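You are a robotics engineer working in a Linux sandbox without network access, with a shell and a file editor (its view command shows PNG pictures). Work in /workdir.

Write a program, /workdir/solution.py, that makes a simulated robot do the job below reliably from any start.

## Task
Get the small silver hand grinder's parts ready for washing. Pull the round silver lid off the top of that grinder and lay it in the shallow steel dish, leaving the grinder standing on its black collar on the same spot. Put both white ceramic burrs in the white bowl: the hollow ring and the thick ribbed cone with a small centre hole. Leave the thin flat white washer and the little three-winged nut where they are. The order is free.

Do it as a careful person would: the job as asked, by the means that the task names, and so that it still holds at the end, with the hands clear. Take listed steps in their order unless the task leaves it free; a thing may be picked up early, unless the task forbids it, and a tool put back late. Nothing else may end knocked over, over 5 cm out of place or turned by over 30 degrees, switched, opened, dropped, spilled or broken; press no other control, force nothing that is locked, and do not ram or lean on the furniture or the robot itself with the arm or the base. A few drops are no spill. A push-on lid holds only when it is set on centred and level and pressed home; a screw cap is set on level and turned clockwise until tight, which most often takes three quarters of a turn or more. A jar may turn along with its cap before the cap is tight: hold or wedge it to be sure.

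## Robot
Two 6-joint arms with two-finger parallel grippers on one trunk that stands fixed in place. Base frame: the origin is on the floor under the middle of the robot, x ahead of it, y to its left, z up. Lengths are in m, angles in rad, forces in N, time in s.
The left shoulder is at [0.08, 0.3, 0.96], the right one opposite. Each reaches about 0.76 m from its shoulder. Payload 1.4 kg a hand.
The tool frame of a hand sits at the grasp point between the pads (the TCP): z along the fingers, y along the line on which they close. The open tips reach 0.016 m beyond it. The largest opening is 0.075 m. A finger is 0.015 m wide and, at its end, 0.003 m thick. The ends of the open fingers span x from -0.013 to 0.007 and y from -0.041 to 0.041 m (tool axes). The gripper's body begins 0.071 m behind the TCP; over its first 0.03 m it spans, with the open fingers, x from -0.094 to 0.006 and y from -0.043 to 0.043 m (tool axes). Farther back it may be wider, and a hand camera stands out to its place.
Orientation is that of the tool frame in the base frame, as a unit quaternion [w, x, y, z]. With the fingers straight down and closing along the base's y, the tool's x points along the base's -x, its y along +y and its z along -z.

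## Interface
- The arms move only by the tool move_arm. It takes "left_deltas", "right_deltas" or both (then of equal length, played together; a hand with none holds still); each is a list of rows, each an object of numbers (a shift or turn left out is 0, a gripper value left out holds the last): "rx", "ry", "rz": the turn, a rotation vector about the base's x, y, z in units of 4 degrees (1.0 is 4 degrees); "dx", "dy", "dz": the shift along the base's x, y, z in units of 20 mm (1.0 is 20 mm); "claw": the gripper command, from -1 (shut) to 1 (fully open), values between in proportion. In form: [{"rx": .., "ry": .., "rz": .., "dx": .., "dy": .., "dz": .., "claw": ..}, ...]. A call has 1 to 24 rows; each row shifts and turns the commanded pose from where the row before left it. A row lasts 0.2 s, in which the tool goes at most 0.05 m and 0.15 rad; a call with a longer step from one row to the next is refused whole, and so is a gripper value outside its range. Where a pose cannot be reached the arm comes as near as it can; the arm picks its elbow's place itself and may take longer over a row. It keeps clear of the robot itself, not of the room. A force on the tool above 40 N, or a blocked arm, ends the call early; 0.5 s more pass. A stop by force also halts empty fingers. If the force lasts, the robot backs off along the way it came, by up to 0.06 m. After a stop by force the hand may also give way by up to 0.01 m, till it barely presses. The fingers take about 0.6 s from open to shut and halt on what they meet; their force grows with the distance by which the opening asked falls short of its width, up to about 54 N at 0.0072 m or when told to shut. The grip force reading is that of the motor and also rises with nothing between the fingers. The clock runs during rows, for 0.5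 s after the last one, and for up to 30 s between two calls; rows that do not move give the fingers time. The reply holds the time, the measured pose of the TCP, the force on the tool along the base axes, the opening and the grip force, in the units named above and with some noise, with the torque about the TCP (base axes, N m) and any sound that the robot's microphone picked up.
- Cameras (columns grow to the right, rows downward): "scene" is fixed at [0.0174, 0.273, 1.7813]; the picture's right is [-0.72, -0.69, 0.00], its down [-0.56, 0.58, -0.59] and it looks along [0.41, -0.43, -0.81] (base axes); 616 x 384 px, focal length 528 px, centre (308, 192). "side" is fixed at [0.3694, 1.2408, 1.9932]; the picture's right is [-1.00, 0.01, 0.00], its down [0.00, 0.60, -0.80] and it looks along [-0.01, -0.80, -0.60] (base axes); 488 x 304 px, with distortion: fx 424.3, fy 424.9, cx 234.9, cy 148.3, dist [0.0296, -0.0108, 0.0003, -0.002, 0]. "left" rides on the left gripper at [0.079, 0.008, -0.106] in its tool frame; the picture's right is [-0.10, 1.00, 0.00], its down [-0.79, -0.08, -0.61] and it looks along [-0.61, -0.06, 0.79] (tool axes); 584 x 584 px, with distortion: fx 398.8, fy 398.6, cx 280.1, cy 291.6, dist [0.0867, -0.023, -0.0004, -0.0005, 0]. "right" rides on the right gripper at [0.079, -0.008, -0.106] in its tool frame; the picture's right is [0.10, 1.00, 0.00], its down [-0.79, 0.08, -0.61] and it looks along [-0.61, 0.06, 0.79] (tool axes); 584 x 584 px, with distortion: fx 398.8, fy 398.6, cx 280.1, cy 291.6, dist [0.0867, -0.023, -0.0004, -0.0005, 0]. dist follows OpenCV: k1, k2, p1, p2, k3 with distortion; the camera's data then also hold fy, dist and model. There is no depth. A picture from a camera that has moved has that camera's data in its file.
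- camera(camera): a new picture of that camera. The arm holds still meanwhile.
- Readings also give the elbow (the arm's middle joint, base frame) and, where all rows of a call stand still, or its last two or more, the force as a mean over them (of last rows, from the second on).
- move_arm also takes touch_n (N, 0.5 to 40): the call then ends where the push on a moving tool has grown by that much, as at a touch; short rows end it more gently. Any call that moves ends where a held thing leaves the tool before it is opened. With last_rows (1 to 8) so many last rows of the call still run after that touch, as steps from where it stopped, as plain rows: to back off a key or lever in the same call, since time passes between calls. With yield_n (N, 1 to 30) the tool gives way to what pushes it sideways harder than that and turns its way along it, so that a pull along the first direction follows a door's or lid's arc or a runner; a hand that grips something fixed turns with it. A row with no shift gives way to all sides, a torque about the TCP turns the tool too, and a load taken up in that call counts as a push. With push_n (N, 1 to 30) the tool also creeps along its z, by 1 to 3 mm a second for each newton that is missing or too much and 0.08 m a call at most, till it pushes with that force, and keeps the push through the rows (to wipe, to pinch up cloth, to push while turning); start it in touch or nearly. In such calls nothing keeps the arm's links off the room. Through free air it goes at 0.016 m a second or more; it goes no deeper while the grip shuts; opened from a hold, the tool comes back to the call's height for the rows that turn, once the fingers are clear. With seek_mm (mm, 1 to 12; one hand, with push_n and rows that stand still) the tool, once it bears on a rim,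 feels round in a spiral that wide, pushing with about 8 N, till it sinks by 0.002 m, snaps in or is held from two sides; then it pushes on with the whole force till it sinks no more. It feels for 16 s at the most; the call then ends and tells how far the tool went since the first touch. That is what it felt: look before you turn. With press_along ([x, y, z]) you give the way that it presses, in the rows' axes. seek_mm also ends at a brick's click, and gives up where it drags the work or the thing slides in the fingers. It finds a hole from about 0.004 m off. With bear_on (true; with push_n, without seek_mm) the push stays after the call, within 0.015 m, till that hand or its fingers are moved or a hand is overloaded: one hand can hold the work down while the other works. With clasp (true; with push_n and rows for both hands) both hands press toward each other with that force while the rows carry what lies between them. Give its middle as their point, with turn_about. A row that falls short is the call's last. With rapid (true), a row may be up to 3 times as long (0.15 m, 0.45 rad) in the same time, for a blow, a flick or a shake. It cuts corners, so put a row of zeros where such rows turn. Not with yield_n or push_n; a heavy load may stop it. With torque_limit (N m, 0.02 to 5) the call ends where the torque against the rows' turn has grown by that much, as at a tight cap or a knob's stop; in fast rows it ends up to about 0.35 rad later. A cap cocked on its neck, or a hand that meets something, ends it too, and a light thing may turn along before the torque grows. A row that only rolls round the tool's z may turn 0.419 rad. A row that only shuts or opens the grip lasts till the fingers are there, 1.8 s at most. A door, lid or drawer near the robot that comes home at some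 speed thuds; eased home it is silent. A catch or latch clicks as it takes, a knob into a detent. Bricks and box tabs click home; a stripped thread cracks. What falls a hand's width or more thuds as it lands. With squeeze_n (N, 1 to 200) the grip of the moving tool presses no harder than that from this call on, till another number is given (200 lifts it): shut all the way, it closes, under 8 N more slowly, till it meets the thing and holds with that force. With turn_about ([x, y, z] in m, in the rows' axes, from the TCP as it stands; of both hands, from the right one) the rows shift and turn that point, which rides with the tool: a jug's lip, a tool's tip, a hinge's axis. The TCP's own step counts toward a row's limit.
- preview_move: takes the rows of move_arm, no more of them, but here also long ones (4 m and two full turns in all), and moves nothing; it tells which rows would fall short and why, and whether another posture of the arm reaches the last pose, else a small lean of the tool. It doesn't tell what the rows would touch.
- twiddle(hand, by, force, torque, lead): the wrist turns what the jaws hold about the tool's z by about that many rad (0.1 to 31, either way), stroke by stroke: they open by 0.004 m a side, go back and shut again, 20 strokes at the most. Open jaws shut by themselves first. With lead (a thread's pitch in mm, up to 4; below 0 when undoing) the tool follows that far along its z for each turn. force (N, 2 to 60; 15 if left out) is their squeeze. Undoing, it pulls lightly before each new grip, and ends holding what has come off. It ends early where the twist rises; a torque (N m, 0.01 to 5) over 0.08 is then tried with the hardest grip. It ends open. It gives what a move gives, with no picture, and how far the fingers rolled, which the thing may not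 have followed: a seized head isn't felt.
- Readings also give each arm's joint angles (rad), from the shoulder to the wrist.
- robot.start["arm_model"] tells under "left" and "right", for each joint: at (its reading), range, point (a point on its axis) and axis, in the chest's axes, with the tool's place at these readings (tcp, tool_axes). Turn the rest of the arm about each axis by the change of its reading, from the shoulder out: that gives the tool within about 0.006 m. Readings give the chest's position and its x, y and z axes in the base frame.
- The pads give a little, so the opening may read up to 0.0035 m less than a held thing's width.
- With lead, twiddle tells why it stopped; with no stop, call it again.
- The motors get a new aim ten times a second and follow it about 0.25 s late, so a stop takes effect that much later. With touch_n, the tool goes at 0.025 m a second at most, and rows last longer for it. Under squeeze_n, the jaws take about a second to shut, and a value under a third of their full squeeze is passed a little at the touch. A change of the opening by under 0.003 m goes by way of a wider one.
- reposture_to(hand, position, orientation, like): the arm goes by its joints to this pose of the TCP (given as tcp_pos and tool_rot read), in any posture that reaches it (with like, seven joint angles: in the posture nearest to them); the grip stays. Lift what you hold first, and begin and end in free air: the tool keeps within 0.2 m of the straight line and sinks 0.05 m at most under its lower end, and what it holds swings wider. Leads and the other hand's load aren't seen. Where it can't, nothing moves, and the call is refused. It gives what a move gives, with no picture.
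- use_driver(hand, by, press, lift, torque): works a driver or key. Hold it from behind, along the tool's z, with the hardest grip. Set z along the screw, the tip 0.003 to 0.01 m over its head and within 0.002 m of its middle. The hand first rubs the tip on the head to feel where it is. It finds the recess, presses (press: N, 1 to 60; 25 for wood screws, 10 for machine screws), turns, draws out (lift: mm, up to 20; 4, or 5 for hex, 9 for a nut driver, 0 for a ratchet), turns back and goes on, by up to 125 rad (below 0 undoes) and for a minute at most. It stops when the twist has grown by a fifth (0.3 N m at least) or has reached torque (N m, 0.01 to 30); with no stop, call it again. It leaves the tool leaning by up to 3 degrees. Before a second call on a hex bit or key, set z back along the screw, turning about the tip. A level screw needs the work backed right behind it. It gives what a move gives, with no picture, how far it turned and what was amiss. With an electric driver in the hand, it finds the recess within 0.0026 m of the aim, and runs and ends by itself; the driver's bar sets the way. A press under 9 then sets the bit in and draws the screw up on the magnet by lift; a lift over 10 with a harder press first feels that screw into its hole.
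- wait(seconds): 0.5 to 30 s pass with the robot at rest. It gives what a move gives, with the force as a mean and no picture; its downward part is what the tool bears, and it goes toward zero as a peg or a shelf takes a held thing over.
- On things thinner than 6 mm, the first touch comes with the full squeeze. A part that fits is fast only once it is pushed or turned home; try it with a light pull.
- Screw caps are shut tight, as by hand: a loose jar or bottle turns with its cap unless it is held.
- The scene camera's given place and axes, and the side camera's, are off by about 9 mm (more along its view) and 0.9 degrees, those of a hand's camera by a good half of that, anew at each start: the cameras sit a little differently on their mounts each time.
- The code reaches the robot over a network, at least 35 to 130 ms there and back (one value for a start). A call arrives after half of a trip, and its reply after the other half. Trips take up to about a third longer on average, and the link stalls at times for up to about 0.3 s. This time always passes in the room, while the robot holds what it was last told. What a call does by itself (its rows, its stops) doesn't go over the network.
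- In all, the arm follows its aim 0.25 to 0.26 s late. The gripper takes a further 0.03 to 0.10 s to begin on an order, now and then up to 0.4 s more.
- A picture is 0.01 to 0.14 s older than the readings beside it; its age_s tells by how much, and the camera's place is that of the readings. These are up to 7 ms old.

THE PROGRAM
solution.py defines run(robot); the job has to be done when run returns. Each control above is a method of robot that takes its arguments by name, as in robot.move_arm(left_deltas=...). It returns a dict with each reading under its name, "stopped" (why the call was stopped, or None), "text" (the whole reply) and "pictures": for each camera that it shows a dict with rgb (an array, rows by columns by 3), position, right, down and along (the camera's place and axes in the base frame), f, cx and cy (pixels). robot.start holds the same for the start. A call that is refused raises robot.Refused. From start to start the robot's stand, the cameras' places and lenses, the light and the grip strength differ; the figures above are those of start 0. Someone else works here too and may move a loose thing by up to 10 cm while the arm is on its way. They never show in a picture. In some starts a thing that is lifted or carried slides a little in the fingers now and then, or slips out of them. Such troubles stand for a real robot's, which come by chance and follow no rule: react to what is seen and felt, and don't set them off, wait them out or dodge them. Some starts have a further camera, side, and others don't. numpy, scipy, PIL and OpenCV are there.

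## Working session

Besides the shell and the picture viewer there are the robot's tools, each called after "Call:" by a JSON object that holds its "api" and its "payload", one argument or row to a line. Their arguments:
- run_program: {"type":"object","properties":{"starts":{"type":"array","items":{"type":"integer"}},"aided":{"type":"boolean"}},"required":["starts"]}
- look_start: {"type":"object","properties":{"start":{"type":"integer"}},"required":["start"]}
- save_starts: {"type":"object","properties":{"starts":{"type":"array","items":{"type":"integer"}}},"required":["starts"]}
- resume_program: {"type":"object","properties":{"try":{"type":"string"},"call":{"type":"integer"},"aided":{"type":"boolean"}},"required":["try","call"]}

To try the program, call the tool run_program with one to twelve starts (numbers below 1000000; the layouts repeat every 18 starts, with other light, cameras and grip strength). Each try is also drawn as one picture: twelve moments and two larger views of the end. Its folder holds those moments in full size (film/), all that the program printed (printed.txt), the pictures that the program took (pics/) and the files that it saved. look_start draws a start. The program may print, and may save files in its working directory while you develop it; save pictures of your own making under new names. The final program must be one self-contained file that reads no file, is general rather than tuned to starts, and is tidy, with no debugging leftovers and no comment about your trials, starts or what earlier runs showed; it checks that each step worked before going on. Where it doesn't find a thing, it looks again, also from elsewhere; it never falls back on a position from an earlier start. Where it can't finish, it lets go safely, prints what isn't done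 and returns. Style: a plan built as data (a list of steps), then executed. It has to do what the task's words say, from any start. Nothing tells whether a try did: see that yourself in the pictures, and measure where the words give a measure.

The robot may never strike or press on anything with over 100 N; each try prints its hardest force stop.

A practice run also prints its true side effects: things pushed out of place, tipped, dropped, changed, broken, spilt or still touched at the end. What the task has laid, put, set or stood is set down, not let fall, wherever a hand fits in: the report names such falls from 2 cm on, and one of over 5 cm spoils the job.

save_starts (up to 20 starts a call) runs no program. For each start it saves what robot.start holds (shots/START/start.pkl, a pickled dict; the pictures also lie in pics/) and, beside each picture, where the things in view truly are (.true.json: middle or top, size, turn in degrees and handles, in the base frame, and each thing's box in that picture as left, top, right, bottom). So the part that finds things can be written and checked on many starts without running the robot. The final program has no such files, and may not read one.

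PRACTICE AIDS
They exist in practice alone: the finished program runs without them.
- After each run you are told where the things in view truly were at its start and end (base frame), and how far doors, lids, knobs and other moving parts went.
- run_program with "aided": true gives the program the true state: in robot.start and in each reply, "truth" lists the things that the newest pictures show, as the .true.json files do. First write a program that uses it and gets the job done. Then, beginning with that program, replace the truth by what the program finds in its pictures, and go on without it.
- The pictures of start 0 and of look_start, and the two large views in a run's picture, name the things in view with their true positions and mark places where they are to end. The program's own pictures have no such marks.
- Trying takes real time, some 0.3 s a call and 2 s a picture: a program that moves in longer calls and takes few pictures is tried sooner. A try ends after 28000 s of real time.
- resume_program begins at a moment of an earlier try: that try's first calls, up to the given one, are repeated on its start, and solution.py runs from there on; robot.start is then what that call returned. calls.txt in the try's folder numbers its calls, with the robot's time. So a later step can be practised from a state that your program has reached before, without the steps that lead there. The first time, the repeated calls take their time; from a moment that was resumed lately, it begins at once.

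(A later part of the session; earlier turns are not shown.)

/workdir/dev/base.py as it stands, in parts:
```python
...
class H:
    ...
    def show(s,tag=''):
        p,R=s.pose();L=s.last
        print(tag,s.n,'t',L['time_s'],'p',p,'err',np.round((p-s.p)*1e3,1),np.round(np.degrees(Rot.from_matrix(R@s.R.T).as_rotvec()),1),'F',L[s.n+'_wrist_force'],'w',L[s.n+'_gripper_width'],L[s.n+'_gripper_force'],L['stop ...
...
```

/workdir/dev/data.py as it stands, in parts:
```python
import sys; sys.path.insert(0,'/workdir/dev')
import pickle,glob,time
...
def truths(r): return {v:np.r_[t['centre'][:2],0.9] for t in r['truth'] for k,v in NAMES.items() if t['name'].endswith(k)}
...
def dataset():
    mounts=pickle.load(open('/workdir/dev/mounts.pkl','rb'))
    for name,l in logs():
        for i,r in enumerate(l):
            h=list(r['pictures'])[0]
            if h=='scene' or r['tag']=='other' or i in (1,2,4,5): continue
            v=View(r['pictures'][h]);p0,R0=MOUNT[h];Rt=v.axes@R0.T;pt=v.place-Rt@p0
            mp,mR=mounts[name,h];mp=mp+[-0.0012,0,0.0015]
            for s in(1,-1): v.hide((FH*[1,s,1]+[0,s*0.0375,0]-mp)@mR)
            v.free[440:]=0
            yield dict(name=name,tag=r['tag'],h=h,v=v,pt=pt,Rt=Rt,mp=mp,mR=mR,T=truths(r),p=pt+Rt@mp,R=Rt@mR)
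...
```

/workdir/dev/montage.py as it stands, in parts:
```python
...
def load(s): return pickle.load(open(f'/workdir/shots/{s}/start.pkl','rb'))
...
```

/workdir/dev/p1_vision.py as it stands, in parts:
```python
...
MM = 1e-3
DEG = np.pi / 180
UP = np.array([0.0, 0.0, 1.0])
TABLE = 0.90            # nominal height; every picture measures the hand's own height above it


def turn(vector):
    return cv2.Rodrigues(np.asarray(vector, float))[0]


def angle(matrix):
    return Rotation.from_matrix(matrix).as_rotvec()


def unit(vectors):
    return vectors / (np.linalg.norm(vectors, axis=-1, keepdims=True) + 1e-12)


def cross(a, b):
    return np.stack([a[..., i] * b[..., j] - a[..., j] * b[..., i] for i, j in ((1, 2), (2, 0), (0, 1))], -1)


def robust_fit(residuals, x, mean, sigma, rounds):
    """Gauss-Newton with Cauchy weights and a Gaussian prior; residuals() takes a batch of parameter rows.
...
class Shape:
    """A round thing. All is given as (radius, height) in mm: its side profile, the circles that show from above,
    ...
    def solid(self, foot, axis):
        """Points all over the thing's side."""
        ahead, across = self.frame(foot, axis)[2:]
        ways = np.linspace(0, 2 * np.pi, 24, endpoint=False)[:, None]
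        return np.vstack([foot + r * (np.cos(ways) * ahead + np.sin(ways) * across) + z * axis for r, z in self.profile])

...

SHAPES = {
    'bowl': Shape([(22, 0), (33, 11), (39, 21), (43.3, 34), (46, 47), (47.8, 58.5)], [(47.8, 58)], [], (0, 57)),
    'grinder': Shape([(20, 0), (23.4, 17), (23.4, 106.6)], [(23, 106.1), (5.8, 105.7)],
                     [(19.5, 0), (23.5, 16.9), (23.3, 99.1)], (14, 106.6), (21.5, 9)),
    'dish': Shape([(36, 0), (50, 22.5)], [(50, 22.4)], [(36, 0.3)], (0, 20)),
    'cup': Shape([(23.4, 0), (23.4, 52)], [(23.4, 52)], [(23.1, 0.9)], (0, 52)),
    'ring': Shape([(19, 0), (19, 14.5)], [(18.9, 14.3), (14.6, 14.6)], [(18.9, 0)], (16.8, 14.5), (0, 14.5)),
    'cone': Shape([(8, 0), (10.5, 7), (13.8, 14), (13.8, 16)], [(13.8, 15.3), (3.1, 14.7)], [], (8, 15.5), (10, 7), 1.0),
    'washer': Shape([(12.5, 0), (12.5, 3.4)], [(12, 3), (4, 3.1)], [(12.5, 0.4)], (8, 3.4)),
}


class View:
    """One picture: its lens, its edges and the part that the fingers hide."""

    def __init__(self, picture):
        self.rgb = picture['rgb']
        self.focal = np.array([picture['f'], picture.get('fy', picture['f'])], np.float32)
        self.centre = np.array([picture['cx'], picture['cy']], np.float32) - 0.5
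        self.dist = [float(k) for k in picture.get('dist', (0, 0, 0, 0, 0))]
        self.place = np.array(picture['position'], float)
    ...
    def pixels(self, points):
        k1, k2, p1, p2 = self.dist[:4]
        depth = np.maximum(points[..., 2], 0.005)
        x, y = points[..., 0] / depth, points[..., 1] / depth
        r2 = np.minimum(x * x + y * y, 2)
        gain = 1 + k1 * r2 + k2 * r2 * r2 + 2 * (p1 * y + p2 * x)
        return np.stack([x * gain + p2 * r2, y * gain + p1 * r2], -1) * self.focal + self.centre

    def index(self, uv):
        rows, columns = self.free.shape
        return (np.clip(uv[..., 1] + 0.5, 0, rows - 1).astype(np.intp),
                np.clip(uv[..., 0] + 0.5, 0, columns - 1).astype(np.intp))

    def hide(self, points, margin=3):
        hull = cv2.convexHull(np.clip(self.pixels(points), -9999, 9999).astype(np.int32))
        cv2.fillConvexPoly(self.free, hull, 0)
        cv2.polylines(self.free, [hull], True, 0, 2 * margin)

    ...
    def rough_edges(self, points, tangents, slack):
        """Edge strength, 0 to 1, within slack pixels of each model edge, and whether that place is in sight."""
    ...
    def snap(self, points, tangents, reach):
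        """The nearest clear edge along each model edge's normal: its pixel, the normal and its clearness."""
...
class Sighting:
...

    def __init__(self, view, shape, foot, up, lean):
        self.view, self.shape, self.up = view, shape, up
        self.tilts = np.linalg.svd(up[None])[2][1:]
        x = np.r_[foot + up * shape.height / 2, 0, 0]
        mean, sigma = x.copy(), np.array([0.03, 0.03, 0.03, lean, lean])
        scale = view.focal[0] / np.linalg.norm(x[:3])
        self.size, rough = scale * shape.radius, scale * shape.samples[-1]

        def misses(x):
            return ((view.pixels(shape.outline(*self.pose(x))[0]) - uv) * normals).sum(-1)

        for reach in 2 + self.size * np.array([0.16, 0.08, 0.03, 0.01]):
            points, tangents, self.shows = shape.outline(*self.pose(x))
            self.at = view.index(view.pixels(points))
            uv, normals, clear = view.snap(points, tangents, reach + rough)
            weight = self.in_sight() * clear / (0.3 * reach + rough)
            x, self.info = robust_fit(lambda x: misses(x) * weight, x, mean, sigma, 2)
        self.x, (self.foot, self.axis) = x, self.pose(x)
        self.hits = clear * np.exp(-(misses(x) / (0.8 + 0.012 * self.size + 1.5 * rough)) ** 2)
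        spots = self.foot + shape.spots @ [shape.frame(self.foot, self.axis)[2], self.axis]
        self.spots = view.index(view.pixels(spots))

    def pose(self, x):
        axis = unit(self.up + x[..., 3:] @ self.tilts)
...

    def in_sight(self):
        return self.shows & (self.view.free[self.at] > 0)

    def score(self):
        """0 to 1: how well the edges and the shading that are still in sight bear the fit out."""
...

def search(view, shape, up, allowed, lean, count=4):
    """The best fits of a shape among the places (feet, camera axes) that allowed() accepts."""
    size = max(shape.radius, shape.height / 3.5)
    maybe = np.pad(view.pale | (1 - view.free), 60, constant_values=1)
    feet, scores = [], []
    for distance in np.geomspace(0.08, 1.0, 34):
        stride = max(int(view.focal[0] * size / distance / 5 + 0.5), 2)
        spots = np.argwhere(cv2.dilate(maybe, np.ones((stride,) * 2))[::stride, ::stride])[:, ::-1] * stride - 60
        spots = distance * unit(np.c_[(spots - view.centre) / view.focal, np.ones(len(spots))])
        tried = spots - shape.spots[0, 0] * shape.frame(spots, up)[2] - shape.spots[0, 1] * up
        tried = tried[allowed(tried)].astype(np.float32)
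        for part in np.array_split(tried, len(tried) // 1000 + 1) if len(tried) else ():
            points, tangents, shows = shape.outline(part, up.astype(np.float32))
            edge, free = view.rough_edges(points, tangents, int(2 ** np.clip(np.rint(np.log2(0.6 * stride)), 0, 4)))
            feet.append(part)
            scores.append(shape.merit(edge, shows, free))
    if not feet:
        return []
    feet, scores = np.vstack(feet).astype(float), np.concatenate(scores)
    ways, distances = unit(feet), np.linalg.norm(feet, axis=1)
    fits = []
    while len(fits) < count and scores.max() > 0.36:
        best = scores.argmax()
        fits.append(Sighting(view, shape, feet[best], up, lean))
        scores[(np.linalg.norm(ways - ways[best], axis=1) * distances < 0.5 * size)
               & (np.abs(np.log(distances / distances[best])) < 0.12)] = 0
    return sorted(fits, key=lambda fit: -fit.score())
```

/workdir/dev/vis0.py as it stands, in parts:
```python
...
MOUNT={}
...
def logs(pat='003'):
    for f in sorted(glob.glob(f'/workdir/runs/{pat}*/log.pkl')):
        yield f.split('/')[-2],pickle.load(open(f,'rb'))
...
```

```bash
cd /workdir/dev && python3 - <<'E'
s=open('p1_vision.py').read()
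a=s.index("SHAPES = {");b=s.index("class View:")
s=s[:a]+'''SHAPES = {
    'bowl': Shape([(22, 0), (30, 7), (36, 14.6), (39.5, 21.6), (43.3, 35.7), (46, 49.7), (48.1, 58.3)],
                  [(48.1, 58.1)], [], (0, 57)),
    'grinder': Shape([(19.5, 0), (23.3, 20), (23.3, 106.3)], [(23.2, 106), (5.4, 105.8)],
                     [(19.5, 0), (23.3, 23)], (14, 106.3), (21.5, 11)),
    'dish': Shape([(37, 0), (50, 22.4)], [(50, 22.3)], [(37.5, 1.5)], (0, 20)),
    'cup': Shape([(23.3, 0), (23.3, 52)], [(23.3, 52)], [(23, 0.6)], (0, 52)),
    'ring': Shape([(19, 0), (19, 14.5)], [(19, 14.4), (14.6, 14.6)], [(18.9, -0.3)], (16.8, 14.5), (0, 14.5)),
    'cone': Shape([(8, 0), (10.5, 7.5), (14, 14.5), (14, 16)], [(14.1, 15.5), (3, 14.9)], [], (8, 15.5), (10, 7), 1.0),
    'washer': Shape([(11.5, 0), (11.5, 3)], [(11.5, 2.7), (3.1, 2.8)], [(11.3, 0)], (8, 3)),
}


'''+s[b:]
open('p1_vision.py','w').write(s)
E
cat > p2_world.py <<'E'
from p1_vision import *  #DEV


# One finger in the tool frame, with y counted outward from its pad: the corners of its hull and the edges that show.
FINGER = np.array([(7, 0, 16), (-7, 0, 12), (-45, 0, -32), (-60, 0, -64), (7, 0, -64),
                   (7, 3, 16), (7, 8, -14), (7, 22, -47), (7, 26, -64)]) * MM
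FINGER_EDGES = (((5.2, 0.6, 15.4), (-7, -0.1, 10.8), 4), ((-7, -0.1, 10.8), (-41.4, 1.9, -27.2), 14),
                ((6.9, 2.5, 16), (7.2, 7.6, -14), 8), ((7.2, 7.6, -14), (7.3, 21.3, -46.7), 10))
GRIPPER = np.array([(x, y, z) for x in (-94, 7) for y in (-45, 45) for z in (-66, -90)]) * MM


def both_fingers(points, opening):
    return [(points + [0, opening / 2, 0]) * [1, side, 1] for side in (1, -1)]


class Eye:
    """A camera and how it sits on what carries it: a hand, or for a fixed camera the camera itself."""

    def __init__(self, name, picture, carrier=None):
        view = View(picture)
        place, axes = carrier or (view.place, view.axes)
        self.name, self.on_hand = name, carrier is not None
        self.told = self.mount = axes.T @ (view.place - place), axes.T @ view.axes

    def reading(self, view):
        axes = view.axes @ self.told[1].T
        return view.place - axes @ self.told[0], axes

    def pose(self, view, error):
        """Where the camera truly is, given the error (a shift and a turn) of its carrier's reading."""
        place, axes = self.reading(view)
        axes = turn(error[3:]) @ axes
        return place + error[:3] + axes @ self.mount[0], axes @ self.mount[1]

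    def from_tool(self, points):
        return (points - self.mount[0]) @ self.mount[1]

    def calibrate(self, views, openings):
        """Finds the true mount from the outline of the fingers. Gives the share of that outline that fits."""
        ends = [(np.array(a) * MM, np.array(b) * MM, np.linspace(0.15, 0.85, n)) for a, b, n in FINGER_EDGES]
        samples = [np.vstack([a + np.outer(u + lead, b - a) for a, b, u in ends]) for lead in (0, 0.1)]
        models = [[np.vstack(both_fingers(s, opening)) for s in samples] for opening in openings]

        def seen(points, x):
            return (points - self.told[0] - x[..., None, :3]) @ self.told[1] @ Rotation.from_rotvec(x[..., 3:]).as_matrix()

        def edges(x):
            return [(seen(a, x), seen(b, x) - seen(a, x)) for a, b in models]

        def misses(x):
            return np.concatenate([((view.pixels(seen(points, x)) - uv) * normals).sum(-1) for view, (points, _), (uv, normals, _)
                                   in zip(views, models, snapped)], -1)

        steps = np.arange(-15, 16, 1.5) * MM
        grid = np.stack(np.meshgrid(steps, steps, steps, 0, 0, 0), -1).reshape(-1, 6)
        x = grid[sum(view.rough_edges(*edge, 2)[0].mean(1) for view, edge in zip(views, edges(grid))).argmax()]
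        for reach in (8, 6, 4, 3, 2, 2):
            snapped = [view.snap(*edge, reach) for view, edge in zip(views, edges(x))]
            clear = np.concatenate([snap[2] for snap in snapped])
            x = robust_fit(lambda x: misses(x) * clear / (0.2 * reach), x, 0, np.repeat([0.005, 0.008], 3), 2)[0]
        self.mount = self.told[0] + x[:3], self.told[1] @ turn(x[3:])
        return np.mean((clear > 0.3) & (np.abs(misses(x)) < 1))


class World:
    """A Kalman filter over the errors of the cameras' readings and the places of the things (of their feet)."""

    def __init__(self, eyes):
        sizes = [(eye.name, 6) for eye in eyes] + [(name, 3) for name in SHAPES]
        ends = np.cumsum([size for _, size in sizes])
        self.slots = {name: np.arange(end - size, end) for (name, size), end in zip(sizes, ends)}
        self.x, self.cov = np.zeros(ends[-1]), np.zeros((ends[-1],) * 2)
        self.known = set()
        for eye in eyes:
            self.loosen(eye.name, np.diag(np.repeat([0.008, 3 * DEG] if eye.on_hand else [0.009, 0.8 * DEG], 3)))
        for name in SHAPES:
            self.put(name, (0.55, 0, TABLE), (0.3, 0.3, MM))

    def __getitem__(self, name):
        return self.x[self.slots[name]]

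    def loosen(self, name, ways):
        self.cov[np.ix_(*[self.slots[name]] * 2)] += ways.T @ ways

    def put(self, name, place, sigma):
        slot = self.slots[name]
        self.x[slot], self.cov[slot], self.cov[:, slot] = place, 0, 0
        self.loosen(name, np.diag(sigma))

    def gate(self, eye, view, name, stray):
        """A test of whether feet (camera axes) are places that the thing may have, if it strayed that far."""
        slot = np.r_[self.slots[eye.name], self.slots[name]]
        place, axes = eye.pose(view, self[eye.name])
        pivot, cov = eye.reading(view)[0], self.cov[np.ix_(slot, slot)]

        def allowed(feet):
            feet = place + feet @ axes.T
            keep = (np.abs(feet[:, 2] - self[name][2]) < 0.09) & (np.abs(feet[:, :2] - TABLE_MIDDLE) < TABLE_REACH).all(1)
            slopes = np.zeros((keep.sum(), 3, 9))
            slopes[..., :3], slopes[..., 6:] = np.eye(3), -np.eye(3)
            slopes[..., 3:6] = cross((feet[keep] - pivot)[:, None], np.eye(3)).transpose(0, 2, 1) * -1
            sigma = np.sqrt(((slopes @ cov) * slopes).sum(-1))
            slack = 2.5 * sigma + 0.045 * np.linalg.norm(feet[keep] - place, axis=1, keepdims=True) + [stray, stray, 0]
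            keep[keep] = (np.abs(feet[keep] - self[name]) < slack).all(1)
            return keep
        return allowed

    def merge(self, eye, name, sighting, stray):
        """The state with a sighting taken in, and how surprising that is (chi squared)."""
        slot = np.r_[self.slots[eye.name], self.slots[name]]
        cov = self.cov.copy()
        cov[slot[6:8], slot[6:8]] += (stray / 2) ** 2

        def miss(z):
            place, axes = eye.pose(sighting.view, z[:6])
            return sighting.miss((z[6:] - place) @ axes, axes[2])

        x = self.x
        for _ in range(3):
            slopes = np.zeros((5, len(x)))
            slopes[:, slot] = np.array([miss(x[slot] + step) - miss(x[slot]) for step in 1e-6 * np.eye(9)]).T / 1e-6
            gap = slopes @ (x - self.x) - miss(x[slot])
            weight = np.linalg.inv(slopes @ cov @ slopes.T + sighting.cov)
            gain = cov @ slopes.T @ weight
            x = self.x + gain @ gap
        cov = cov - gain @ slopes @ cov
        return x, (cov + cov.T) / 2, gap @ weight @ gap

    def study(self, eye, view, wanted=(), skip=()):
        """Takes in a picture. Known things are looked for where they were; wanted ones also farther off.
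        Gives the sightings by name."""
        up, options, seen = eye.pose(view, self[eye.name])[1][2], [], {}
        for name, shape in SHAPES.items():
            if name in skip:
                continue
            fits = []
            if name in self.known:
                fits = search(view, shape, up, self.gate(eye, view, name, 0), 2)
                options += [(name, fit, 0) for fit in fits]
            if name in wanted and not any(fit.score() > 0.65 for fit in fits):
                fits = search(view, shape, up, self.gate(eye, view, name, STRAY), 5)
                options += [(name, fit, STRAY) for fit in fits]
        while options:
            states = [self.merge(eye, *option) for option in options]
            merits = [fit.score() - 0.012 * state[2] - (0.17 if stray else 0)
                      for (_, fit, stray), state in zip(options, states)]
            best = int(np.argmax(merits))
            if merits[best] < 0.3:
                break
            name, fit, _ = options[best]
            fit.note = (fit.score(), states[best][2], options[best][2])  #DEV
            self.x, self.cov, _ = states[best]
            self.known.add(name)
            seen[name] = fit
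            view.hide(fit.shape.solid(fit.foot, fit.axis))
            options = [option for option in options if option[0] != name]
        return seen
E
python3 - <<'E'
s=open('/workdir/dev/p1_vision.py').read()
s=s.replace("""TABLE = 0.90            # nominal height; every picture measures the hand's own height above it
""","""TABLE = 0.90            # nominal height; every picture measures the hand's own height above it
TABLE_MIDDLE, TABLE_REACH = np.array([0.56, 0.0]), np.array([0.28, 0.45])    # the part of the table that is searched
STRAY = 0.12            # how far a thing may have been moved unseen
""")
s=s.replace("def __init__(self, view, shape, foot, up, lean):","def __init__(self, view, shape, foot, up):")
s=s.replace("np.array([0.03, 0.03, 0.03, lean, lean])","np.array([0.03, 0.03, 0.03, 4 * DEG, 4 * DEG])")
s=s.replace("x, self.info = robust_fit(","x, info = robust_fit(")
s=s.replace("""        self.x, (self.foot, self.axis) = x, self.pose(x)
""","""        self.x, (self.foot, self.axis) = x, self.pose(x)
        distance = np.linalg.norm(x[:3])
        sight = np.r_[x[:3], 0, 0] * (0.008 + 0.4 / self.size)
        self.cov = (3 * np.linalg.inv(info + np.diag((4 * sigma) ** -2.0)) + np.outer(sight, sight)
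                    + np.diag(np.array([0.003 * distance] * 3 + [DEG] * 2) ** 2))
""")
s=s.replace("""    def in_sight(self):""","""    def miss(self, foot, axis):
        return np.r_[foot + axis * self.shape.height / 2, self.tilts @ axis / (self.up @ axis)] - self.x

    def in_sight(self):""")
s=s.replace("def search(view, shape, up, allowed, lean, count=4):","def search(view, shape, up, allowed, count):")
s=s.replace("feet[best], up, lean))","feet[best], up))")
open('/workdir/dev/p1_vision.py','w').write(s)
E
cat > t3.py <<'E'
import sys; sys.path.insert(0,'/workdir/dev')
import pickle,time
from p2_world import *
from vis0 import MOUNT,logs
from data import truths
np.set_printoptions(precision=1,suppress=True,linewidth=220)
mounts=pickle.load(open('mounts.pkl','rb'))
for name,l in logs():
    if len(sys.argv)>1 and name[9:] not in sys.argv[1:]: continue
    eyes={}
    for h,k in (('left',0),('right',3)):
        v=View(l[k]['pictures'][h]);p0,R0=MOUNT[h];Rt=v.axes@R0.T
        e=eyes[h]=Eye(h,l[k]['pictures'][h],(v.place-Rt@p0,Rt))
        t0=time.time();q=e.calibrate([View(l[k+i]['pictures'][h]) for i in (0,1)],(0.075,0.0378))
        print(name,h,round(q,2),(e.mount[0]-mounts[name,h][0])*1e3,np.degrees(angle(e.mount[1]@mounts[name,h][1].T)),round(time.time()-t0,1))
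    eyes['scene']=Eye('scene',l[6]['pictures']['scene'])
    W=World(eyes.values())
    for i in [6,0,3]+list(range(7,len(l))):
        r=l[i];h=list(r['pictures'])[0];e=eyes[h]
        if r['tag']=='other': continue
        v=View(r['pictures'][h]);t0=time.time()
        if e.on_hand:
            for f in both_fingers(FINGER,0.075)+[GRIPPER]: v.hide(e.from_tool(f))
            W.loosen(h,np.diag([.003]*3+[1*DEG]*3))
        seen=W.study(e,v,wanted=SHAPES if i in (6,0,3) else [r['tag'].split('_')[0]])
        T=truths(r)
        print(' ',h[0],r['tag'][:6].ljust(6),W[h]*np.repeat([1e3,1/DEG],3),' '.join(f"{n[:4]} {f.note[0]:.2f}/{f.note[1]:.0f}{'*' if f.note[2] else ''}({np.linalg.norm(W[n]-T[n])*1e3 if n in T else -1:.0f})" for n,f in seen.items()),round(time.time()-t0,1),flush=True)
E
python3 t3.py 0 4 6
```

```text
003_start0 left 0.98 [-1.  -0.2  1.7] [-0.  -0.2 -0.1] 0.6
003_start0 right 0.99 [-1.2 -0.2  1.5] [-0.1  0.  -0. ] 0.3
  s survey [ 0.2  0.1  0.6 -0.   0.3  0. ] cone 0.97/0*(25) dish 0.85/1*(231) grin 0.77/0*(22) bowl 0.71/1*(181) 1.4
  l survey [-1.   2.8 12.1 -1.8 -4.7  0.7] cone 0.85/4(15) ring 0.88/1*(12) grin 0.56/1(15) wash 0.69/1*(18) bowl 0.74/11*(11) 4.7
  r survey [ 4.6  3.3 -5.8 -0.9  2.8 -2.9] cone 0.88/2(10) bowl 0.80/2(7) grin 0.66/0(9) wash 0.57/1*(31) 3.5
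  l ring_f [-8.5 -0.3  4.5 -3.1 -5.9 -0.5] cone 0.89/1(10) ring 0.82/1(8) bowl 0.69/2(9) wash 0.78/27(18) 1.2
  l ring   [-7.8  0.1  5.6 -2.9 -5.6 -0.9] cone 0.89/3(11) ring 0.83/1(8) wash 0.76/6(14) 1.2
  l cone   [-10.4  -0.9  10.7  -3.   -5.1  -1.1] cone 0.90/4(12) wash 0.81/6(9) ring 0.65/1(9) bowl 0.58/1(11) grin 0.46/4(12) 1.4
  l bowl   [-14.8  -3.1   4.3  -4.2  -4.1  -2. ] wash 0.82/4(5) ring 0.82/6(10) cone 0.75/3(13) grin 0.71/1(13) bowl 0.58/4(12) 1.6
  l lid    [-16.6  -2.9   9.6  -4.2  -4.7  -2.1] grin 0.46/5(13) 1.5
  r dish   [10.1  3.5 -7.9 -1.1  3.9 -1.1] cone 0.92/2(12) 1.7
  r lid    [ 0.5  4.6 -7.5 -1.3  3.1 -2.6] cone 0.84/2(10) bowl 0.37/5(10) 1.4
  s end    [-0.5 -5.6 -0.9 -0.3  0.5 -0.9] cone 0.98/0(11) dish 0.86/1(215) grin 0.77/0(11) ring 0.64/2(8) 0.7
003_start4 left 0.99 [-1.1 -0.5  1.3] [-0.1  0.  -0.2] 0.5
003_start4 right 0.99 [-1.1 -0.2  1.6] [-0.2 -0.1 -0. ] 0.4
  s survey [-0.4 -0.   2.3 -0.3 -0.1  0. ] dish 0.89/0*(12) wash 0.89/1*(-1) cone 0.85/0*(13) grin 0.75/1*(12) bowl 0.73/0*(12) ring 0.70/1*(13) 2.4
  l survey [ 1.2  2.3 10.4  0.8 -2.4 -1.2] cone 0.84/1(7) ring 0.83/0(6) bowl 0.74/4(4) grin 0.75/0(6) wash 0.59/1(-1) cup 0.68/2*(9) 4.1
  r survey [ 2.5  1.9 -2.4  0.6  1.1 -1. ] bowl 0.80/1(1) dish 0.79/0(3) cone 0.75/1(4) grin 0.74/0(3) cup 0.64/2(2) 3.6
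  l ring_f [-3.8  3.  -4.5  1.2 -0.5 -1.3] ring 0.89/17(2) cone 0.85/3(3) wash 0.80/1(4) bowl 0.50/3(2) 1.5
  l ring   [-3.8  2.6 -2.8  1.2 -0.7 -1.5] ring 0.91/0(2) cone 0.79/2(2) wash 0.59/2(4) 1.5
  l cone   [-0.   0.8  6.7  1.1 -2.2 -1. ] cone 0.82/15(1) wash 0.79/1(3) bowl 0.39/3(1) 1.6
  l bowl   [ 1.5 -2.3  5.1  0.4 -1.9 -1.8] dish 0.70/1(2) ring 0.67/2(1) grin 0.63/0(1) bowl 0.55/0(1) cone 0.71/1(1) wash 0.34/0(2) 1.8
  l lid    [ 0.8  0.3  2.7  0.2 -3.5 -1.6] grin 0.40/8(1) 1.5
  r dish   [ 2.1  1.2 -2.9  0.6  1.6 -1.2] cone 0.89/1(1) dish 0.79/0(2) cup 0.59/0(2) 1.5
  r lid    [ 0.2  0.5 -3.4  0.4  2.2 -1.8] cone 0.90/0(1) grin 0.61/2(1) 1.9
  s end    [-4.  -4.   4.1 -0.5  0.2  0.1] dish 0.90/0(2) wash 0.89/0(-1) cone 0.85/0(2) grin 0.75/1(2) bowl 0.73/0(2) ring 0.73/0(2) 0.9
```

```bash
cd /workdir/dev && cat > t4.py <<'E'
import sys; sys.path.insert(0,'/workdir/dev')
from p2_world import *
from vis0 import logs
from data import truths
ims=[]
for name,l in logs():
    row=[]
    for i in (6,0,3):
        r=l[i];h=list(r['pictures'])[0];v=View(r['pictures'][h]);T=truths(r)
        for n in ('bowl','dish'):
            if n not in T: row.append(np.zeros((130,130,3),np.uint8));continue
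            c=(T[n]+[0,0,0.02]-v.place)@v.axes;u=v.pixels(c);s=v.focal[0]/c[2]*0.085
            M=np.array([[65/s,0,65-u[0]*65/s],[0,65/s,65-u[1]*65/s]])
            im=cv2.warpAffine(v.rgb[...,::-1].copy(),M,(130,130),flags=cv2.INTER_CUBIC)
            row.append(im[::-1,::-1] if h!='scene' else im)
    ims.append(np.vstack(row))
cv2.imwrite('z.png',np.hstack(ims))
E
python3 t4.py
```

```text
(no output)
```

View /workdir/dev/z.png

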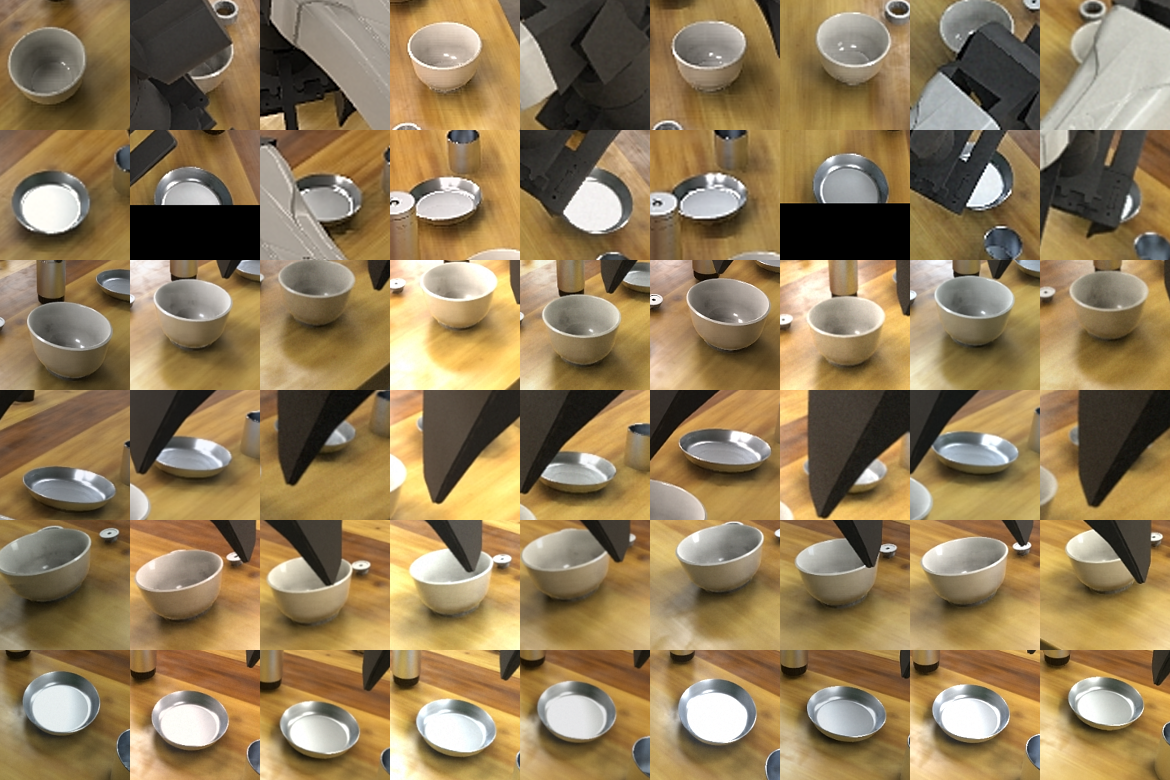

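```bash
cd /workdir/dev && python3 - <<'E'
import pickle
st=pickle.load(open('/workdir/shots/1/start.pkl','rb'))
print([k for k in st]); 
m=st['arm_model']['right']
for k,v in m.items(): print(k,v)
print(st['right_joint angles'], st['right_tcp_pos'])
print({k:(v if k!='rgb' else 0) for k,v in st['pictures']['left'].items()})
E
cat /workdir/runs/003_start1/calls.txt | head -12
```

```text
['stopped', 'text', 'time_s', 'left_tcp_pos', 'left_tool_rot', 'left_wrist_force', 'left_moment', 'left_gripper_width', 'left_gripper_force', 'left_joint angles', 'left_elbow', 'right_tcp_pos', 'right_tool_rot', 'right_wrist_force', 'right_moment', 'right_gripper_width', 'right_gripper_force', 'right_joint angles', 'right_elbow', 'chest position', 'chest axes', 'pictures', 'arm_model']
at [0.00314, 0.13806, 0.0, 2.06455, 0.93445, 1.5776, -0.00332]
range [[-2.58309, 3.01942], [-1.53589, 2.05949], [0.0, 0.0], [0.03491, 3.05433], [-1.53589, 1.53589], [0.03491, 3.10669], [-2.05949, 2.05949]]
point [[0.06, -0.3, -0.0409], [0.08, -0.2999, 0.0], [0.08, -0.2999, 0.0], [0.1163, -0.2998, 0.2615], [0.3495, -0.2991, 0.1652], [0.3893, -0.299, 0.0914], [0.35, -0.2993, 0.0559]]
axis [[0.0, 0.0, 1.0], [-0.0031, 1.0, 0.0], [0.0, 0.0, 0.0], [-0.0031, 1.0, 0.0], [-0.0031, 1.0, 0.0], [-1.0, -0.0031, -0.0045], [0.0045, -0.0067, -1.0]]
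slides [False, False, False, False, False, False, False]
tcp [0.3065, -0.3005, -0.0753]
tool_axes [[-1.0, -0.0065, -0.0044], [-0.0064, 1.0, -0.0068], [0.0045, -0.0067, -1.0]]
[0.003, 0.138, 0.0, 2.065, 0.934, 1.578, -0.003] [0.3065, -0.3004, 0.8847]
{'position': array([0.2275, 0.3083, 0.9905]), 'right': array([ 0.0973,  0.9952, -0.0056]), 'down': array([ 0.7812, -0.0729,  0.62  ]), 'along': array([ 0.6166, -0.0648, -0.7846]), 'f': 398.8, 'cx': 280.1, 'cy': 291.6, 'fy': 398.6, 'dist': array([ 0.0867, -0.023 , -0.0004, -0.0005,  0.    ]), 'model': 'radial', 'age_s': 0.022, 'rgb': 0}
1 1.8 s move_arm
2 3.9 s move_arm
3 5.9 s move_arm
4 7.7 s move_arm
5 8.5 s move_arm
6 8.6 s camera
7 9.7 s move_arm
8 9.8 s camera
9 10.8 s move_arm
10 10.9 s camera
11 12.1 s move_arm
12 12.9 s move_arm
```

```bash
cd /workdir/dev && cat > build.py <<'E'
import sys,re
final='--final' in sys.argv
parts=[a for a in sys.argv[1:] if not a.startswith('--')]
out=[]
for p in parts:
    for line in open('/workdir/dev/'+p+'.py').read().split('\n'):
        if re.match(r'from p\d_\w+ import',line): continue
        if final and line.rstrip().endswith('#DEV'): continue
        out.append(line)
s=re.sub(r'\n{4,}','\n\n\n','\n'.join(out)).rstrip()+'\n'
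open('/workdir/solution.py','w').write(s)
compile(s,'solution.py','exec')
print(len(s.split('\n')),'lines')
E
cat > logger.py <<'E'


import pickle, time, traceback
np.set_printoptions(precision=4, suppress=True, linewidth=220)


class Logged:
    def __init__(self, robot):
        self.robot, self.start, self.Refused, self.log = robot, robot.start, robot.Refused, [('start', {}, robot.start)]

    def __getattr__(self, name):
        def call(**kw):
            reply = getattr(self.robot, name)(**kw)
            self.log.append((name, kw, reply))
            return reply
        return call


_run = run


def run(robot):
    global LOG
    robot = LOG = Logged(robot)
    try:
        _run(robot)
    except Exception:
        print(traceback.format_exc())
    finally:
        pickle.dump(robot.log, open('log.pkl', 'wb'))
E
cat > p3_arm.py <<'E'
from p2_world import *  #DEV


def grip_axes(yaw, pitch):
    """Tool axes with the pads closing level and the fingers leaning forward from straight down by pitch."""
    return turn([0, 0, yaw]) @ turn([0, -pitch, 0]) @ np.diag([-1.0, 1, -1])


class Linkage:
    """The kinematics of one arm."""

    def __init__(self, model, chest, chest_axes):
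        used = [low < high for low, high in model['range']]
        self.used, self.rest, self.range = used, np.array(model['at'])[used], np.array(model['range'])[used]
        self.points, self.ways = chest + np.array(model['point'])[used] @ chest_axes, unit(np.array(model['axis'])[used] @ chest_axes)
        self.place = chest + np.array(model['tcp']) @ chest_axes
        self.axes = Rotation.from_matrix((np.array(model['tool_axes']) @ chest_axes).T).as_matrix()

    def forward(self, joints):
        """The tool's place and axes, and how they change with each joint."""
        axes, shift, points, ways = np.eye(3), np.zeros(3), [], []
        for point, way, change in zip(self.points, self.ways, joints - self.rest):
            points.append(axes @ point + shift)
            ways.append(axes @ way)
            axes = axes @ turn(way * change)
            shift = points[-1] - axes @ point
        place, ways = axes @ self.place + shift, np.array(ways)
        return place, axes @ self.axes, np.vstack([cross(ways, place - points).T, ways.T])

    def inverse(self, place, axes, joints, margin=0.0):
        """Joint angles for a pose, keeping a margin to their limits, and by how much they miss it."""
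        weight = np.repeat([1, 0.2], 3)
        for _ in range(30):
            here, facing, slopes = self.forward(joints)
            miss, slopes = np.r_[place - here, cv2.Rodrigues(axes @ facing.T)[0][:, 0]] * weight, slopes * weight[:, None]
            step = np.linalg.solve(slopes.T @ slopes + 1e-4 * np.eye(len(joints)), slopes.T @ miss)
            before, joints = joints, np.clip(joints + step * min(1, 0.4 / (np.abs(step).max() + 1e-9)), *(self.range + [margin, -margin]).T)
            if np.abs(joints - before).max() < 1e-4:
                break
        return joints, np.linalg.norm(miss)


class Arm:
    def __init__(self, robot, name):
        self.robot, self.name = robot, name
        start = robot.start
        self.links = Linkage(start['arm_model'][name], np.array(start['chest position']), np.array(start['chest axes']))
        self.note(start)
        self.aim = self.read
        self.eye = Eye(name, start['pictures'][name], self.read)

    def note(self, reply):
        w, x, y, z = reply[self.name + '_tool_rot']
        self.read = np.array(reply[self.name + '_tcp_pos']), Rotation.from_quat([x, y, z, w]).as_matrix()
        self.joints = np.array(reply[self.name + '_joint angles'])[self.links.used]
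        self.opening = reply[self.name + '_gripper_width']
        self.reply = reply

    def send(self, rows, **options):
        for first in range(0, len(rows), 24):
            self.note(self.robot.move_arm(**{self.name + '_deltas': rows[first:first + 24]}, **options))
            if self.reply['stopped']:
                print('STOPPED', self.reply['stopped'])
                break

    def rows(self, place, axes, stride):
        shift, spin = place - self.aim[0], angle(axes @ self.aim[1].T)
        count = int(max(np.linalg.norm(shift) / stride, np.linalg.norm(spin) / 0.1)) + 1
        self.aim = place, axes
        step = np.r_[shift / 0.02, spin / (4 * DEG)] / count
        return [dict(zip(('dx', 'dy', 'dz', 'rx', 'ry', 'rz'), step.tolist()))] * count

    def command(self, place, axes, stride=0.03, **options):
        self.send(self.rows(np.array(place, float), axes, stride), **options)

    def claw(self, opening, **options):
        self.send([{'claw': float(np.clip(opening / 0.0375 - 1, -1, 1))}], **options)
E
cat > x1.py <<'E'
from p3_arm import *


def run(robot):
    arms = {n: Arm(robot, n) for n in ('left', 'right')}
    W = World([a.eye for a in arms.values()])
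    def look(a, wanted=(), tag=''):
        v = View(robot.camera(camera=a.name)['pictures'][a.name])
        for f in both_fingers(FINGER, a.opening) + [GRIPPER]: v.hide(a.eye.from_tool(f))
        W.loosen(a.name, np.diag([.002] * 3 + [0.5 * DEG] * 3))
        y = a.read[1][:, 1]; W.loosen(a.name, np.r_[cross(y, a.read[1] @ [0.044, 0, 0.24]), y][None] * 1.2 * DEG)
        seen = W.study(a.eye, v, wanted)
        print(tag, a.name[0], np.round(W[a.name] * np.repeat([1e3, 1 / DEG], 3), 1), ' '.join(f"{n[:4]} {f.note[0]:.2f}/{f.note[1]:.0f}{'*' if f.note[2] else ''}" for n, f in seen.items()))
    def true_to_read(a, p, R): return p - W[a.name][:3], turn(-W[a.name][3:]) @ R
    for a, s in zip(arms.values(), (1, -1)):
        a.command([*a.aim[0][:2], 1.05], grip_axes(0, 10 * DEG))
        a.command([0.36, 0.23 * s, 1.12], grip_axes(-30 * s * DEG, 28 * DEG))
        vs, ws = [], []
        for w in (0.038, 0.075):
            a.claw(w); vs.append(View(robot.camera(camera=a.name)['pictures'][a.name])); ws.append(a.opening)
        print('calib', a.eye.calibrate(vs, ws))
        look(a, SHAPES, 'survey')
    rng = np.random.default_rng(0)
    for a, name, up in ((arms['left'], 'cone', 0.075), (arms['right'], 'grinder', 0.15)):
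        p = W[name] + [0, 0, up]
        d = p[:2] - a.links.points[0][:2]; yaw = np.arctan2(d[1], d[0]) - (0.15 if a.name == 'left' else 0)
        p = p - 0.03 * np.array([np.cos(yaw), np.sin(yaw), 0])
        for pitch in np.arange(20, 70, 2) * DEG:
            if a.links.inverse(*true_to_read(a, p + [0.01, 0, 0.02], grip_axes(yaw, pitch)), a.joints, 0.05)[1] < 1e-3: break
        print(name, p, yaw / DEG, pitch / DEG)
        home = a.aim
        P, R = true_to_read(a, p, grip_axes(yaw, pitch))
        a.command([*P[:2], 1.1], R); a.command(P, R); look(a, [name], 'hover')
        for k in range(3):
            for step in (4, 4, 4, 4, -4, -4, -4, -4, -4, -4, -4, -4, 8, 8):
                a.command(a.aim[0] + np.eye(3)[k] * step * MM, R)
                robot.camera(camera=a.name) if (step == 8 or k == 2 or len(LOG.log) % 3 == 0) else 0
        for i in range(8):
            a.command(P + rng.uniform(-0.015, 0.015, 3), turn(rng.normal(0, 2 * DEG, 3)) @ R); look(a, [name], 'rnd')
        a.note(robot.wait(seconds=2))
        a.command([*P[:2], 1.1], R); a.command(*home)
E
python3 build.py p1_vision p2_world p3_arm x1 logger
```

```text
570 lines
```

Call:
{"api": "run_program", "payload": {
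  "starts": [0,1],
  "aided": true
}}

```text
start 0: the program ran to its end; ended at 155 s after 199 calls; force stops 0; side effects: none; picture: runs/004_start0/film.png
truly, at the start (base frame, m): small coffee grinder middle [0.53, -0.07, 0.961], turned 90.0 degrees; small grinder cone burr middle [0.54, 0.05, 0.908], turned 90.0 degrees; white cupping bowl middle [0.43, 0.03, 0.929], turned 90.0 degrees; small grinder ring burr middle [0.5, 0.13, 0.907], turned 90.0 degrees; dark roast jar lid middle [0.4, -0.64, 0.996], turned 90.0 degrees; dark roast jar middle [0.4, -0.64, 0.947], turned 90.0 degrees; small grinder catch cup middle [0.415, -0.296, 0.926], turned 90.0 degrees; plunger middle [0.449, 0.605, 1.023], turned 110.0 degrees; coffee press middle [0.44, 0.63, 0.986], turned 110.0 degrees; light roast jar lid middle [0.44, -0.75, 0.996], turned 90.0 degrees; steel parts dish middle [0.46, -0.19, 0.912], turned 90.0 degrees; light roast jar middle [0.44, -0.75, 0.947], turned 90.0 degrees; small grinder lid middle [0.53, -0.07, 1.0], turned 90.0 degrees
truly, at the end (base frame, m): small coffee grinder middle [0.53, -0.07, 0.961], turned 90.0 degrees; small grinder cone burr middle [0.54, 0.05, 0.908], turned 90.0 degrees; white cupping bowl middle [0.43, 0.03, 0.929], turned 90.0 degrees; small grinder ring burr middle [0.5, 0.13, 0.907], turned 90.0 degrees; small grinder catch cup middle [0.415, -0.296, 0.926], turned 90.0 degrees; steel parts dish middle [0.46, -0.19, 0.912], turned 90.0 degrees; small grinder lid middle [0.53, -0.07, 1.0], turned 90.0 degrees; plunger middle [0.449, 0.605, 1.023], turned 110.0 degrees; coffee press middle [0.44, 0.63, 0.986], turned 110.0 degrees; dark roast jar lid middle [0.4, -0.64, 0.996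], turned 90.0 degrees; dark roast jar middle [0.4, -0.64, 0.947], turned 90.0 degrees; small grinder crank knob middle [0.748, -0.169, 0.923], turned to -0.0 degrees (shut 0.0, open 360.0)
truly, parts that move: small grinder crank knob turns from 0 (shut) to 360 (open) degrees: -0 at the start, -0 to -0 on the way, -0 at the end
calib 1.0
survey l [ 3.3 -2.  10.8 -1.8 -4.8 -0.1] ring 0.87/4* cone 0.86/1* bowl 0.82/0* wash 0.66/1*
calib 0.9652777777777778
survey r [ 2.5  0.3 -5.5 -1.3  2.6 -2.9] cone 0.86/2 bowl 0.84/1 dish 0.85/1* grin 0.73/0* wash 0.63/2*
cone [0.5121 0.0722 0.9752] -35.836224558899836 28.0
hover l [-4.1 -6.2  6.6 -2.3 -6.2  0.3] cone 0.90/2 ring 0.82/1 wash 0.74/21 bowl 0.49/7
rnd l [-5.7 -5.2  8.1 -2.5 -5.7  0.2] cone 0.90/3 ring 0.82/1 wash 0.82/7 bowl 0.40/3
rnd l [-7.1 -5.7  8.9 -2.4 -5.6 -0.1] cone 0.89/3 ring 0.84/1 wash 0.62/4 bowl 0.34/1
rnd l [-7.9 -5.1  9.1 -2.5 -5.6 -0.3] cone 0.91/2 ring 0.81/1 bowl 0.75/0 wash 0.78/6
rnd l [-8.6 -5.6  7.8 -2.5 -5.  -0.3] cone 0.89/2 ring 0.83/1 wash 0.69/3 bowl 0.44/10
rnd l [-9.7 -7.   7.8 -2.8 -5.2 -0.4] cone 0.90/2 ring 0.80/0 wash 0.74/3 bowl 0.60/9
rnd l [-9.6 -5.5  8.3 -2.6 -5.1 -0.3] cone 0.89/3 ring 0.83/0 wash 0.75/2
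rnd l [-9.7 -5.6  8.9 -2.6 -5.  -0.4] cone 0.90/2 ring 0.84/0 wash 0.74/2 bowl 0.39/0
rnd l [-9.6 -6.   7.6 -2.5 -5.  -0.4] cone 0.90/1 ring 0.87/1 wash 0.77/2 bowl 0.52/1
grinder [ 0.4968 -0.0733  1.0499] 27.43433851630722 28.0
hover r [ 8.5  7.  -1.9 -0.3  2.1 -2.8] cone 0.81/4 bowl 0.46/12
rnd r [ 3.   3.4 -8.  -1.5  2.3 -4.1] grin 0.85/4 cone 0.81/3 ring 0.55/8
rnd r [ 0.5  4.6 -8.1 -1.3  2.6 -4. ] cone 0.89/1 grin 0.75/1 bowl 0.51/1
rnd r [ 1.4  3.4 -7.5 -1.2  2.3 -4.3] cone 0.91/1 grin 0.80/0 bowl 0.52/1
rnd r [ 2.   1.8 -7.6 -1.3  2.1 -3.9] cone 0.85/1 grin 0.83/0 bowl 0.39/6 ring 0.57/17
rnd r [ 0.3  3.3 -7.3 -1.4  2.1 -4. ] cone 0.82/1 grin 0.82/1 ring 0.57/1 bowl 0.47/2
rnd r [-2.   2.9 -6.4 -1.6  2.7 -4. ] cone 0.83/0 grin 0.81/0 bowl 0.47/2 ring 0.58/22
rnd r [-0.1  1.5 -7.9 -1.3  2.3 -4.4] grin 0.84/1 cone 0.84/1 bowl 0.62/1 ring 0.57/15
rnd r [-0.4  1.8 -7.9 -1.2  2.4 -4.3] cone 0.88/0 grin 0.81/0 bowl 0.43/0

start 1: the program ran to its end; ended at 167 s after 199 calls; force stops 0; side effects: none; picture: runs/004_start1/film.png
truly, at the start (base frame, m): small coffee grinder middle [0.63, -0.07, 0.961], turned 90.0 degrees; small grinder cone burr middle [0.64, 0.05, 0.908], turned 90.0 degrees; white cupping bowl middle [0.53, 0.03, 0.929], turned 90.0 degrees; small grinder ring burr middle [0.6, 0.13, 0.907], turned 90.0 degrees; small grinder catch cup middle [0.515, -0.296, 0.926], turned 90.0 degrees; steel parts dish middle [0.56, -0.19, 0.912], turned 90.0 degrees; dark roast jar middle [0.5, -0.64, 0.947], turned 90.0 degrees; coffee press middle [0.54, 0.63, 0.986], turned 110.0 degrees; dark roast jar lid middle [0.5, -0.64, 0.996], turned 90.0 degrees; small grinder lid middle [0.63, -0.07, 1.0], turned 90.0 degrees;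 plunger middle [0.549, 0.605, 1.023], turned 110.0 degrees
truly, at the end (base frame, m): small coffee grinder middle [0.63, -0.07, 0.961], turned 90.0 degrees; small grinder cone burr middle [0.64, 0.05, 0.908], turned 90.0 degrees; white cupping bowl middle [0.551, -0.041, 0.929], turned 85.0 degrees; small grinder ring burr middle [0.6, 0.13, 0.907], turned 90.0 degrees; small grinder catch cup middle [0.515, -0.296, 0.926], turned 90.0 degrees; steel parts dish middle [0.56, -0.19, 0.912], turned 90.0 degrees; small grinder lid middle [0.63, -0.07, 1.0], turned 90.0 degrees; plunger middle [0.549, 0.605, 1.023], turned 110.0 degrees; dark roast jar lid middle [0.5, -0.64, 0.996], turned 90.0 degrees
truly, parts that move: small grinder crank knob turns from 0 (shut) to 360 (open) degrees: -0 at the start, -0 to -0 on the way, -0 at the end
calib 0.9791666666666666
survey l [-2.   1.1 -6.3 -0.7  3.2 -0.1] ring 0.86/1* cone 0.84/1* cup 0.77/3* grin 0.65/1* wash 0.61/1* bowl 0.56/2*
calib 0.9652777777777778
survey r [-3.2 -1.   1.2 -2.1 -0.6  2.4] bowl 0.85/1 cone 0.68/1 grin 0.61/0 cup 0.62/2 dish 0.74/1*
cone [0.6126 0.0619 0.9749] -32.33112640112258 42.0
hover l [-3.6  2.  -8.7  0.2  3.9  0.6] cone 0.92/2 ring 0.91/0 wash 0.62/1
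rnd l [-2.7  3.2 -8.7  0.6  3.8  0.7] ring 0.93/1 cone 0.92/1 wash 0.64/1
rnd l [-3.5  0.5 -8.5  0.7  3.9  0.4] cone 0.90/2 ring 0.88/1 wash 0.75/1
rnd l [-2.   1.9 -8.   0.7  3.8  0.6] cone 0.91/2 ring 0.89/0 wash 0.79/0 grin 0.42/1
rnd l [-2.9  2.2 -8.9  0.9  3.9  0.7] ring 0.94/0 cone 0.91/1 wash 0.64/1
rnd l [-3.1 -0.1 -8.5  0.8  3.8  0.4] cone 0.92/2 ring 0.90/0 wash 0.78/1
rnd l [-2.1  1.5 -8.1  0.9  3.7  0.6] ring 0.93/1 cone 0.89/1 wash 0.71/0
rnd l [-2.8  0.9 -8.6  0.8  3.8  0.5] cone 0.93/1 ring 0.89/0 wash 0.70/0
rnd l [-1.9  2.1 -7.8  0.9  3.6  0.7] ring 0.94/1 cone 0.93/0 wash 0.67/1
grinder [ 0.5975 -0.0828  1.0496] 21.999181341840174 48.0
hover r [-0.7 -0.7 -2.9 -2.8 -0.5  3.1] grin 0.76/2 ring 0.50/1
rnd r [-0.6  0.  -2.7 -2.9 -0.7  3.1] ring 0.80/0 grin 0.72/0
rnd r [-1.3  1.3 -2.5 -3.1 -0.5  3.1] grin 0.68/1
rnd r [-1.5  0.8 -1.3 -3.  -0.2  3.1] grin 0.46/1
rnd r [-1.   0.8 -1.3 -3.1 -0.4  3. ] ring 0.78/0 grin 0.73/0
rnd r [-2.5  1.6 -1.9 -3.1 -0.3  2.9] ring 0.74/1 cone 0.54/1 grin 0.53/1
rnd r [-2.7  1.2 -2.4 -3.2 -0.2  2.9] grin 0.47/0
rnd r [-0.6  0.1 -2.5 -3.2 -0.8  2.6] ring 0.78/1 grin 0.76/1
rnd r [-1.5 -0.4 -5.6 -2.8 -2.3  2.8] grin 0.47/14
```

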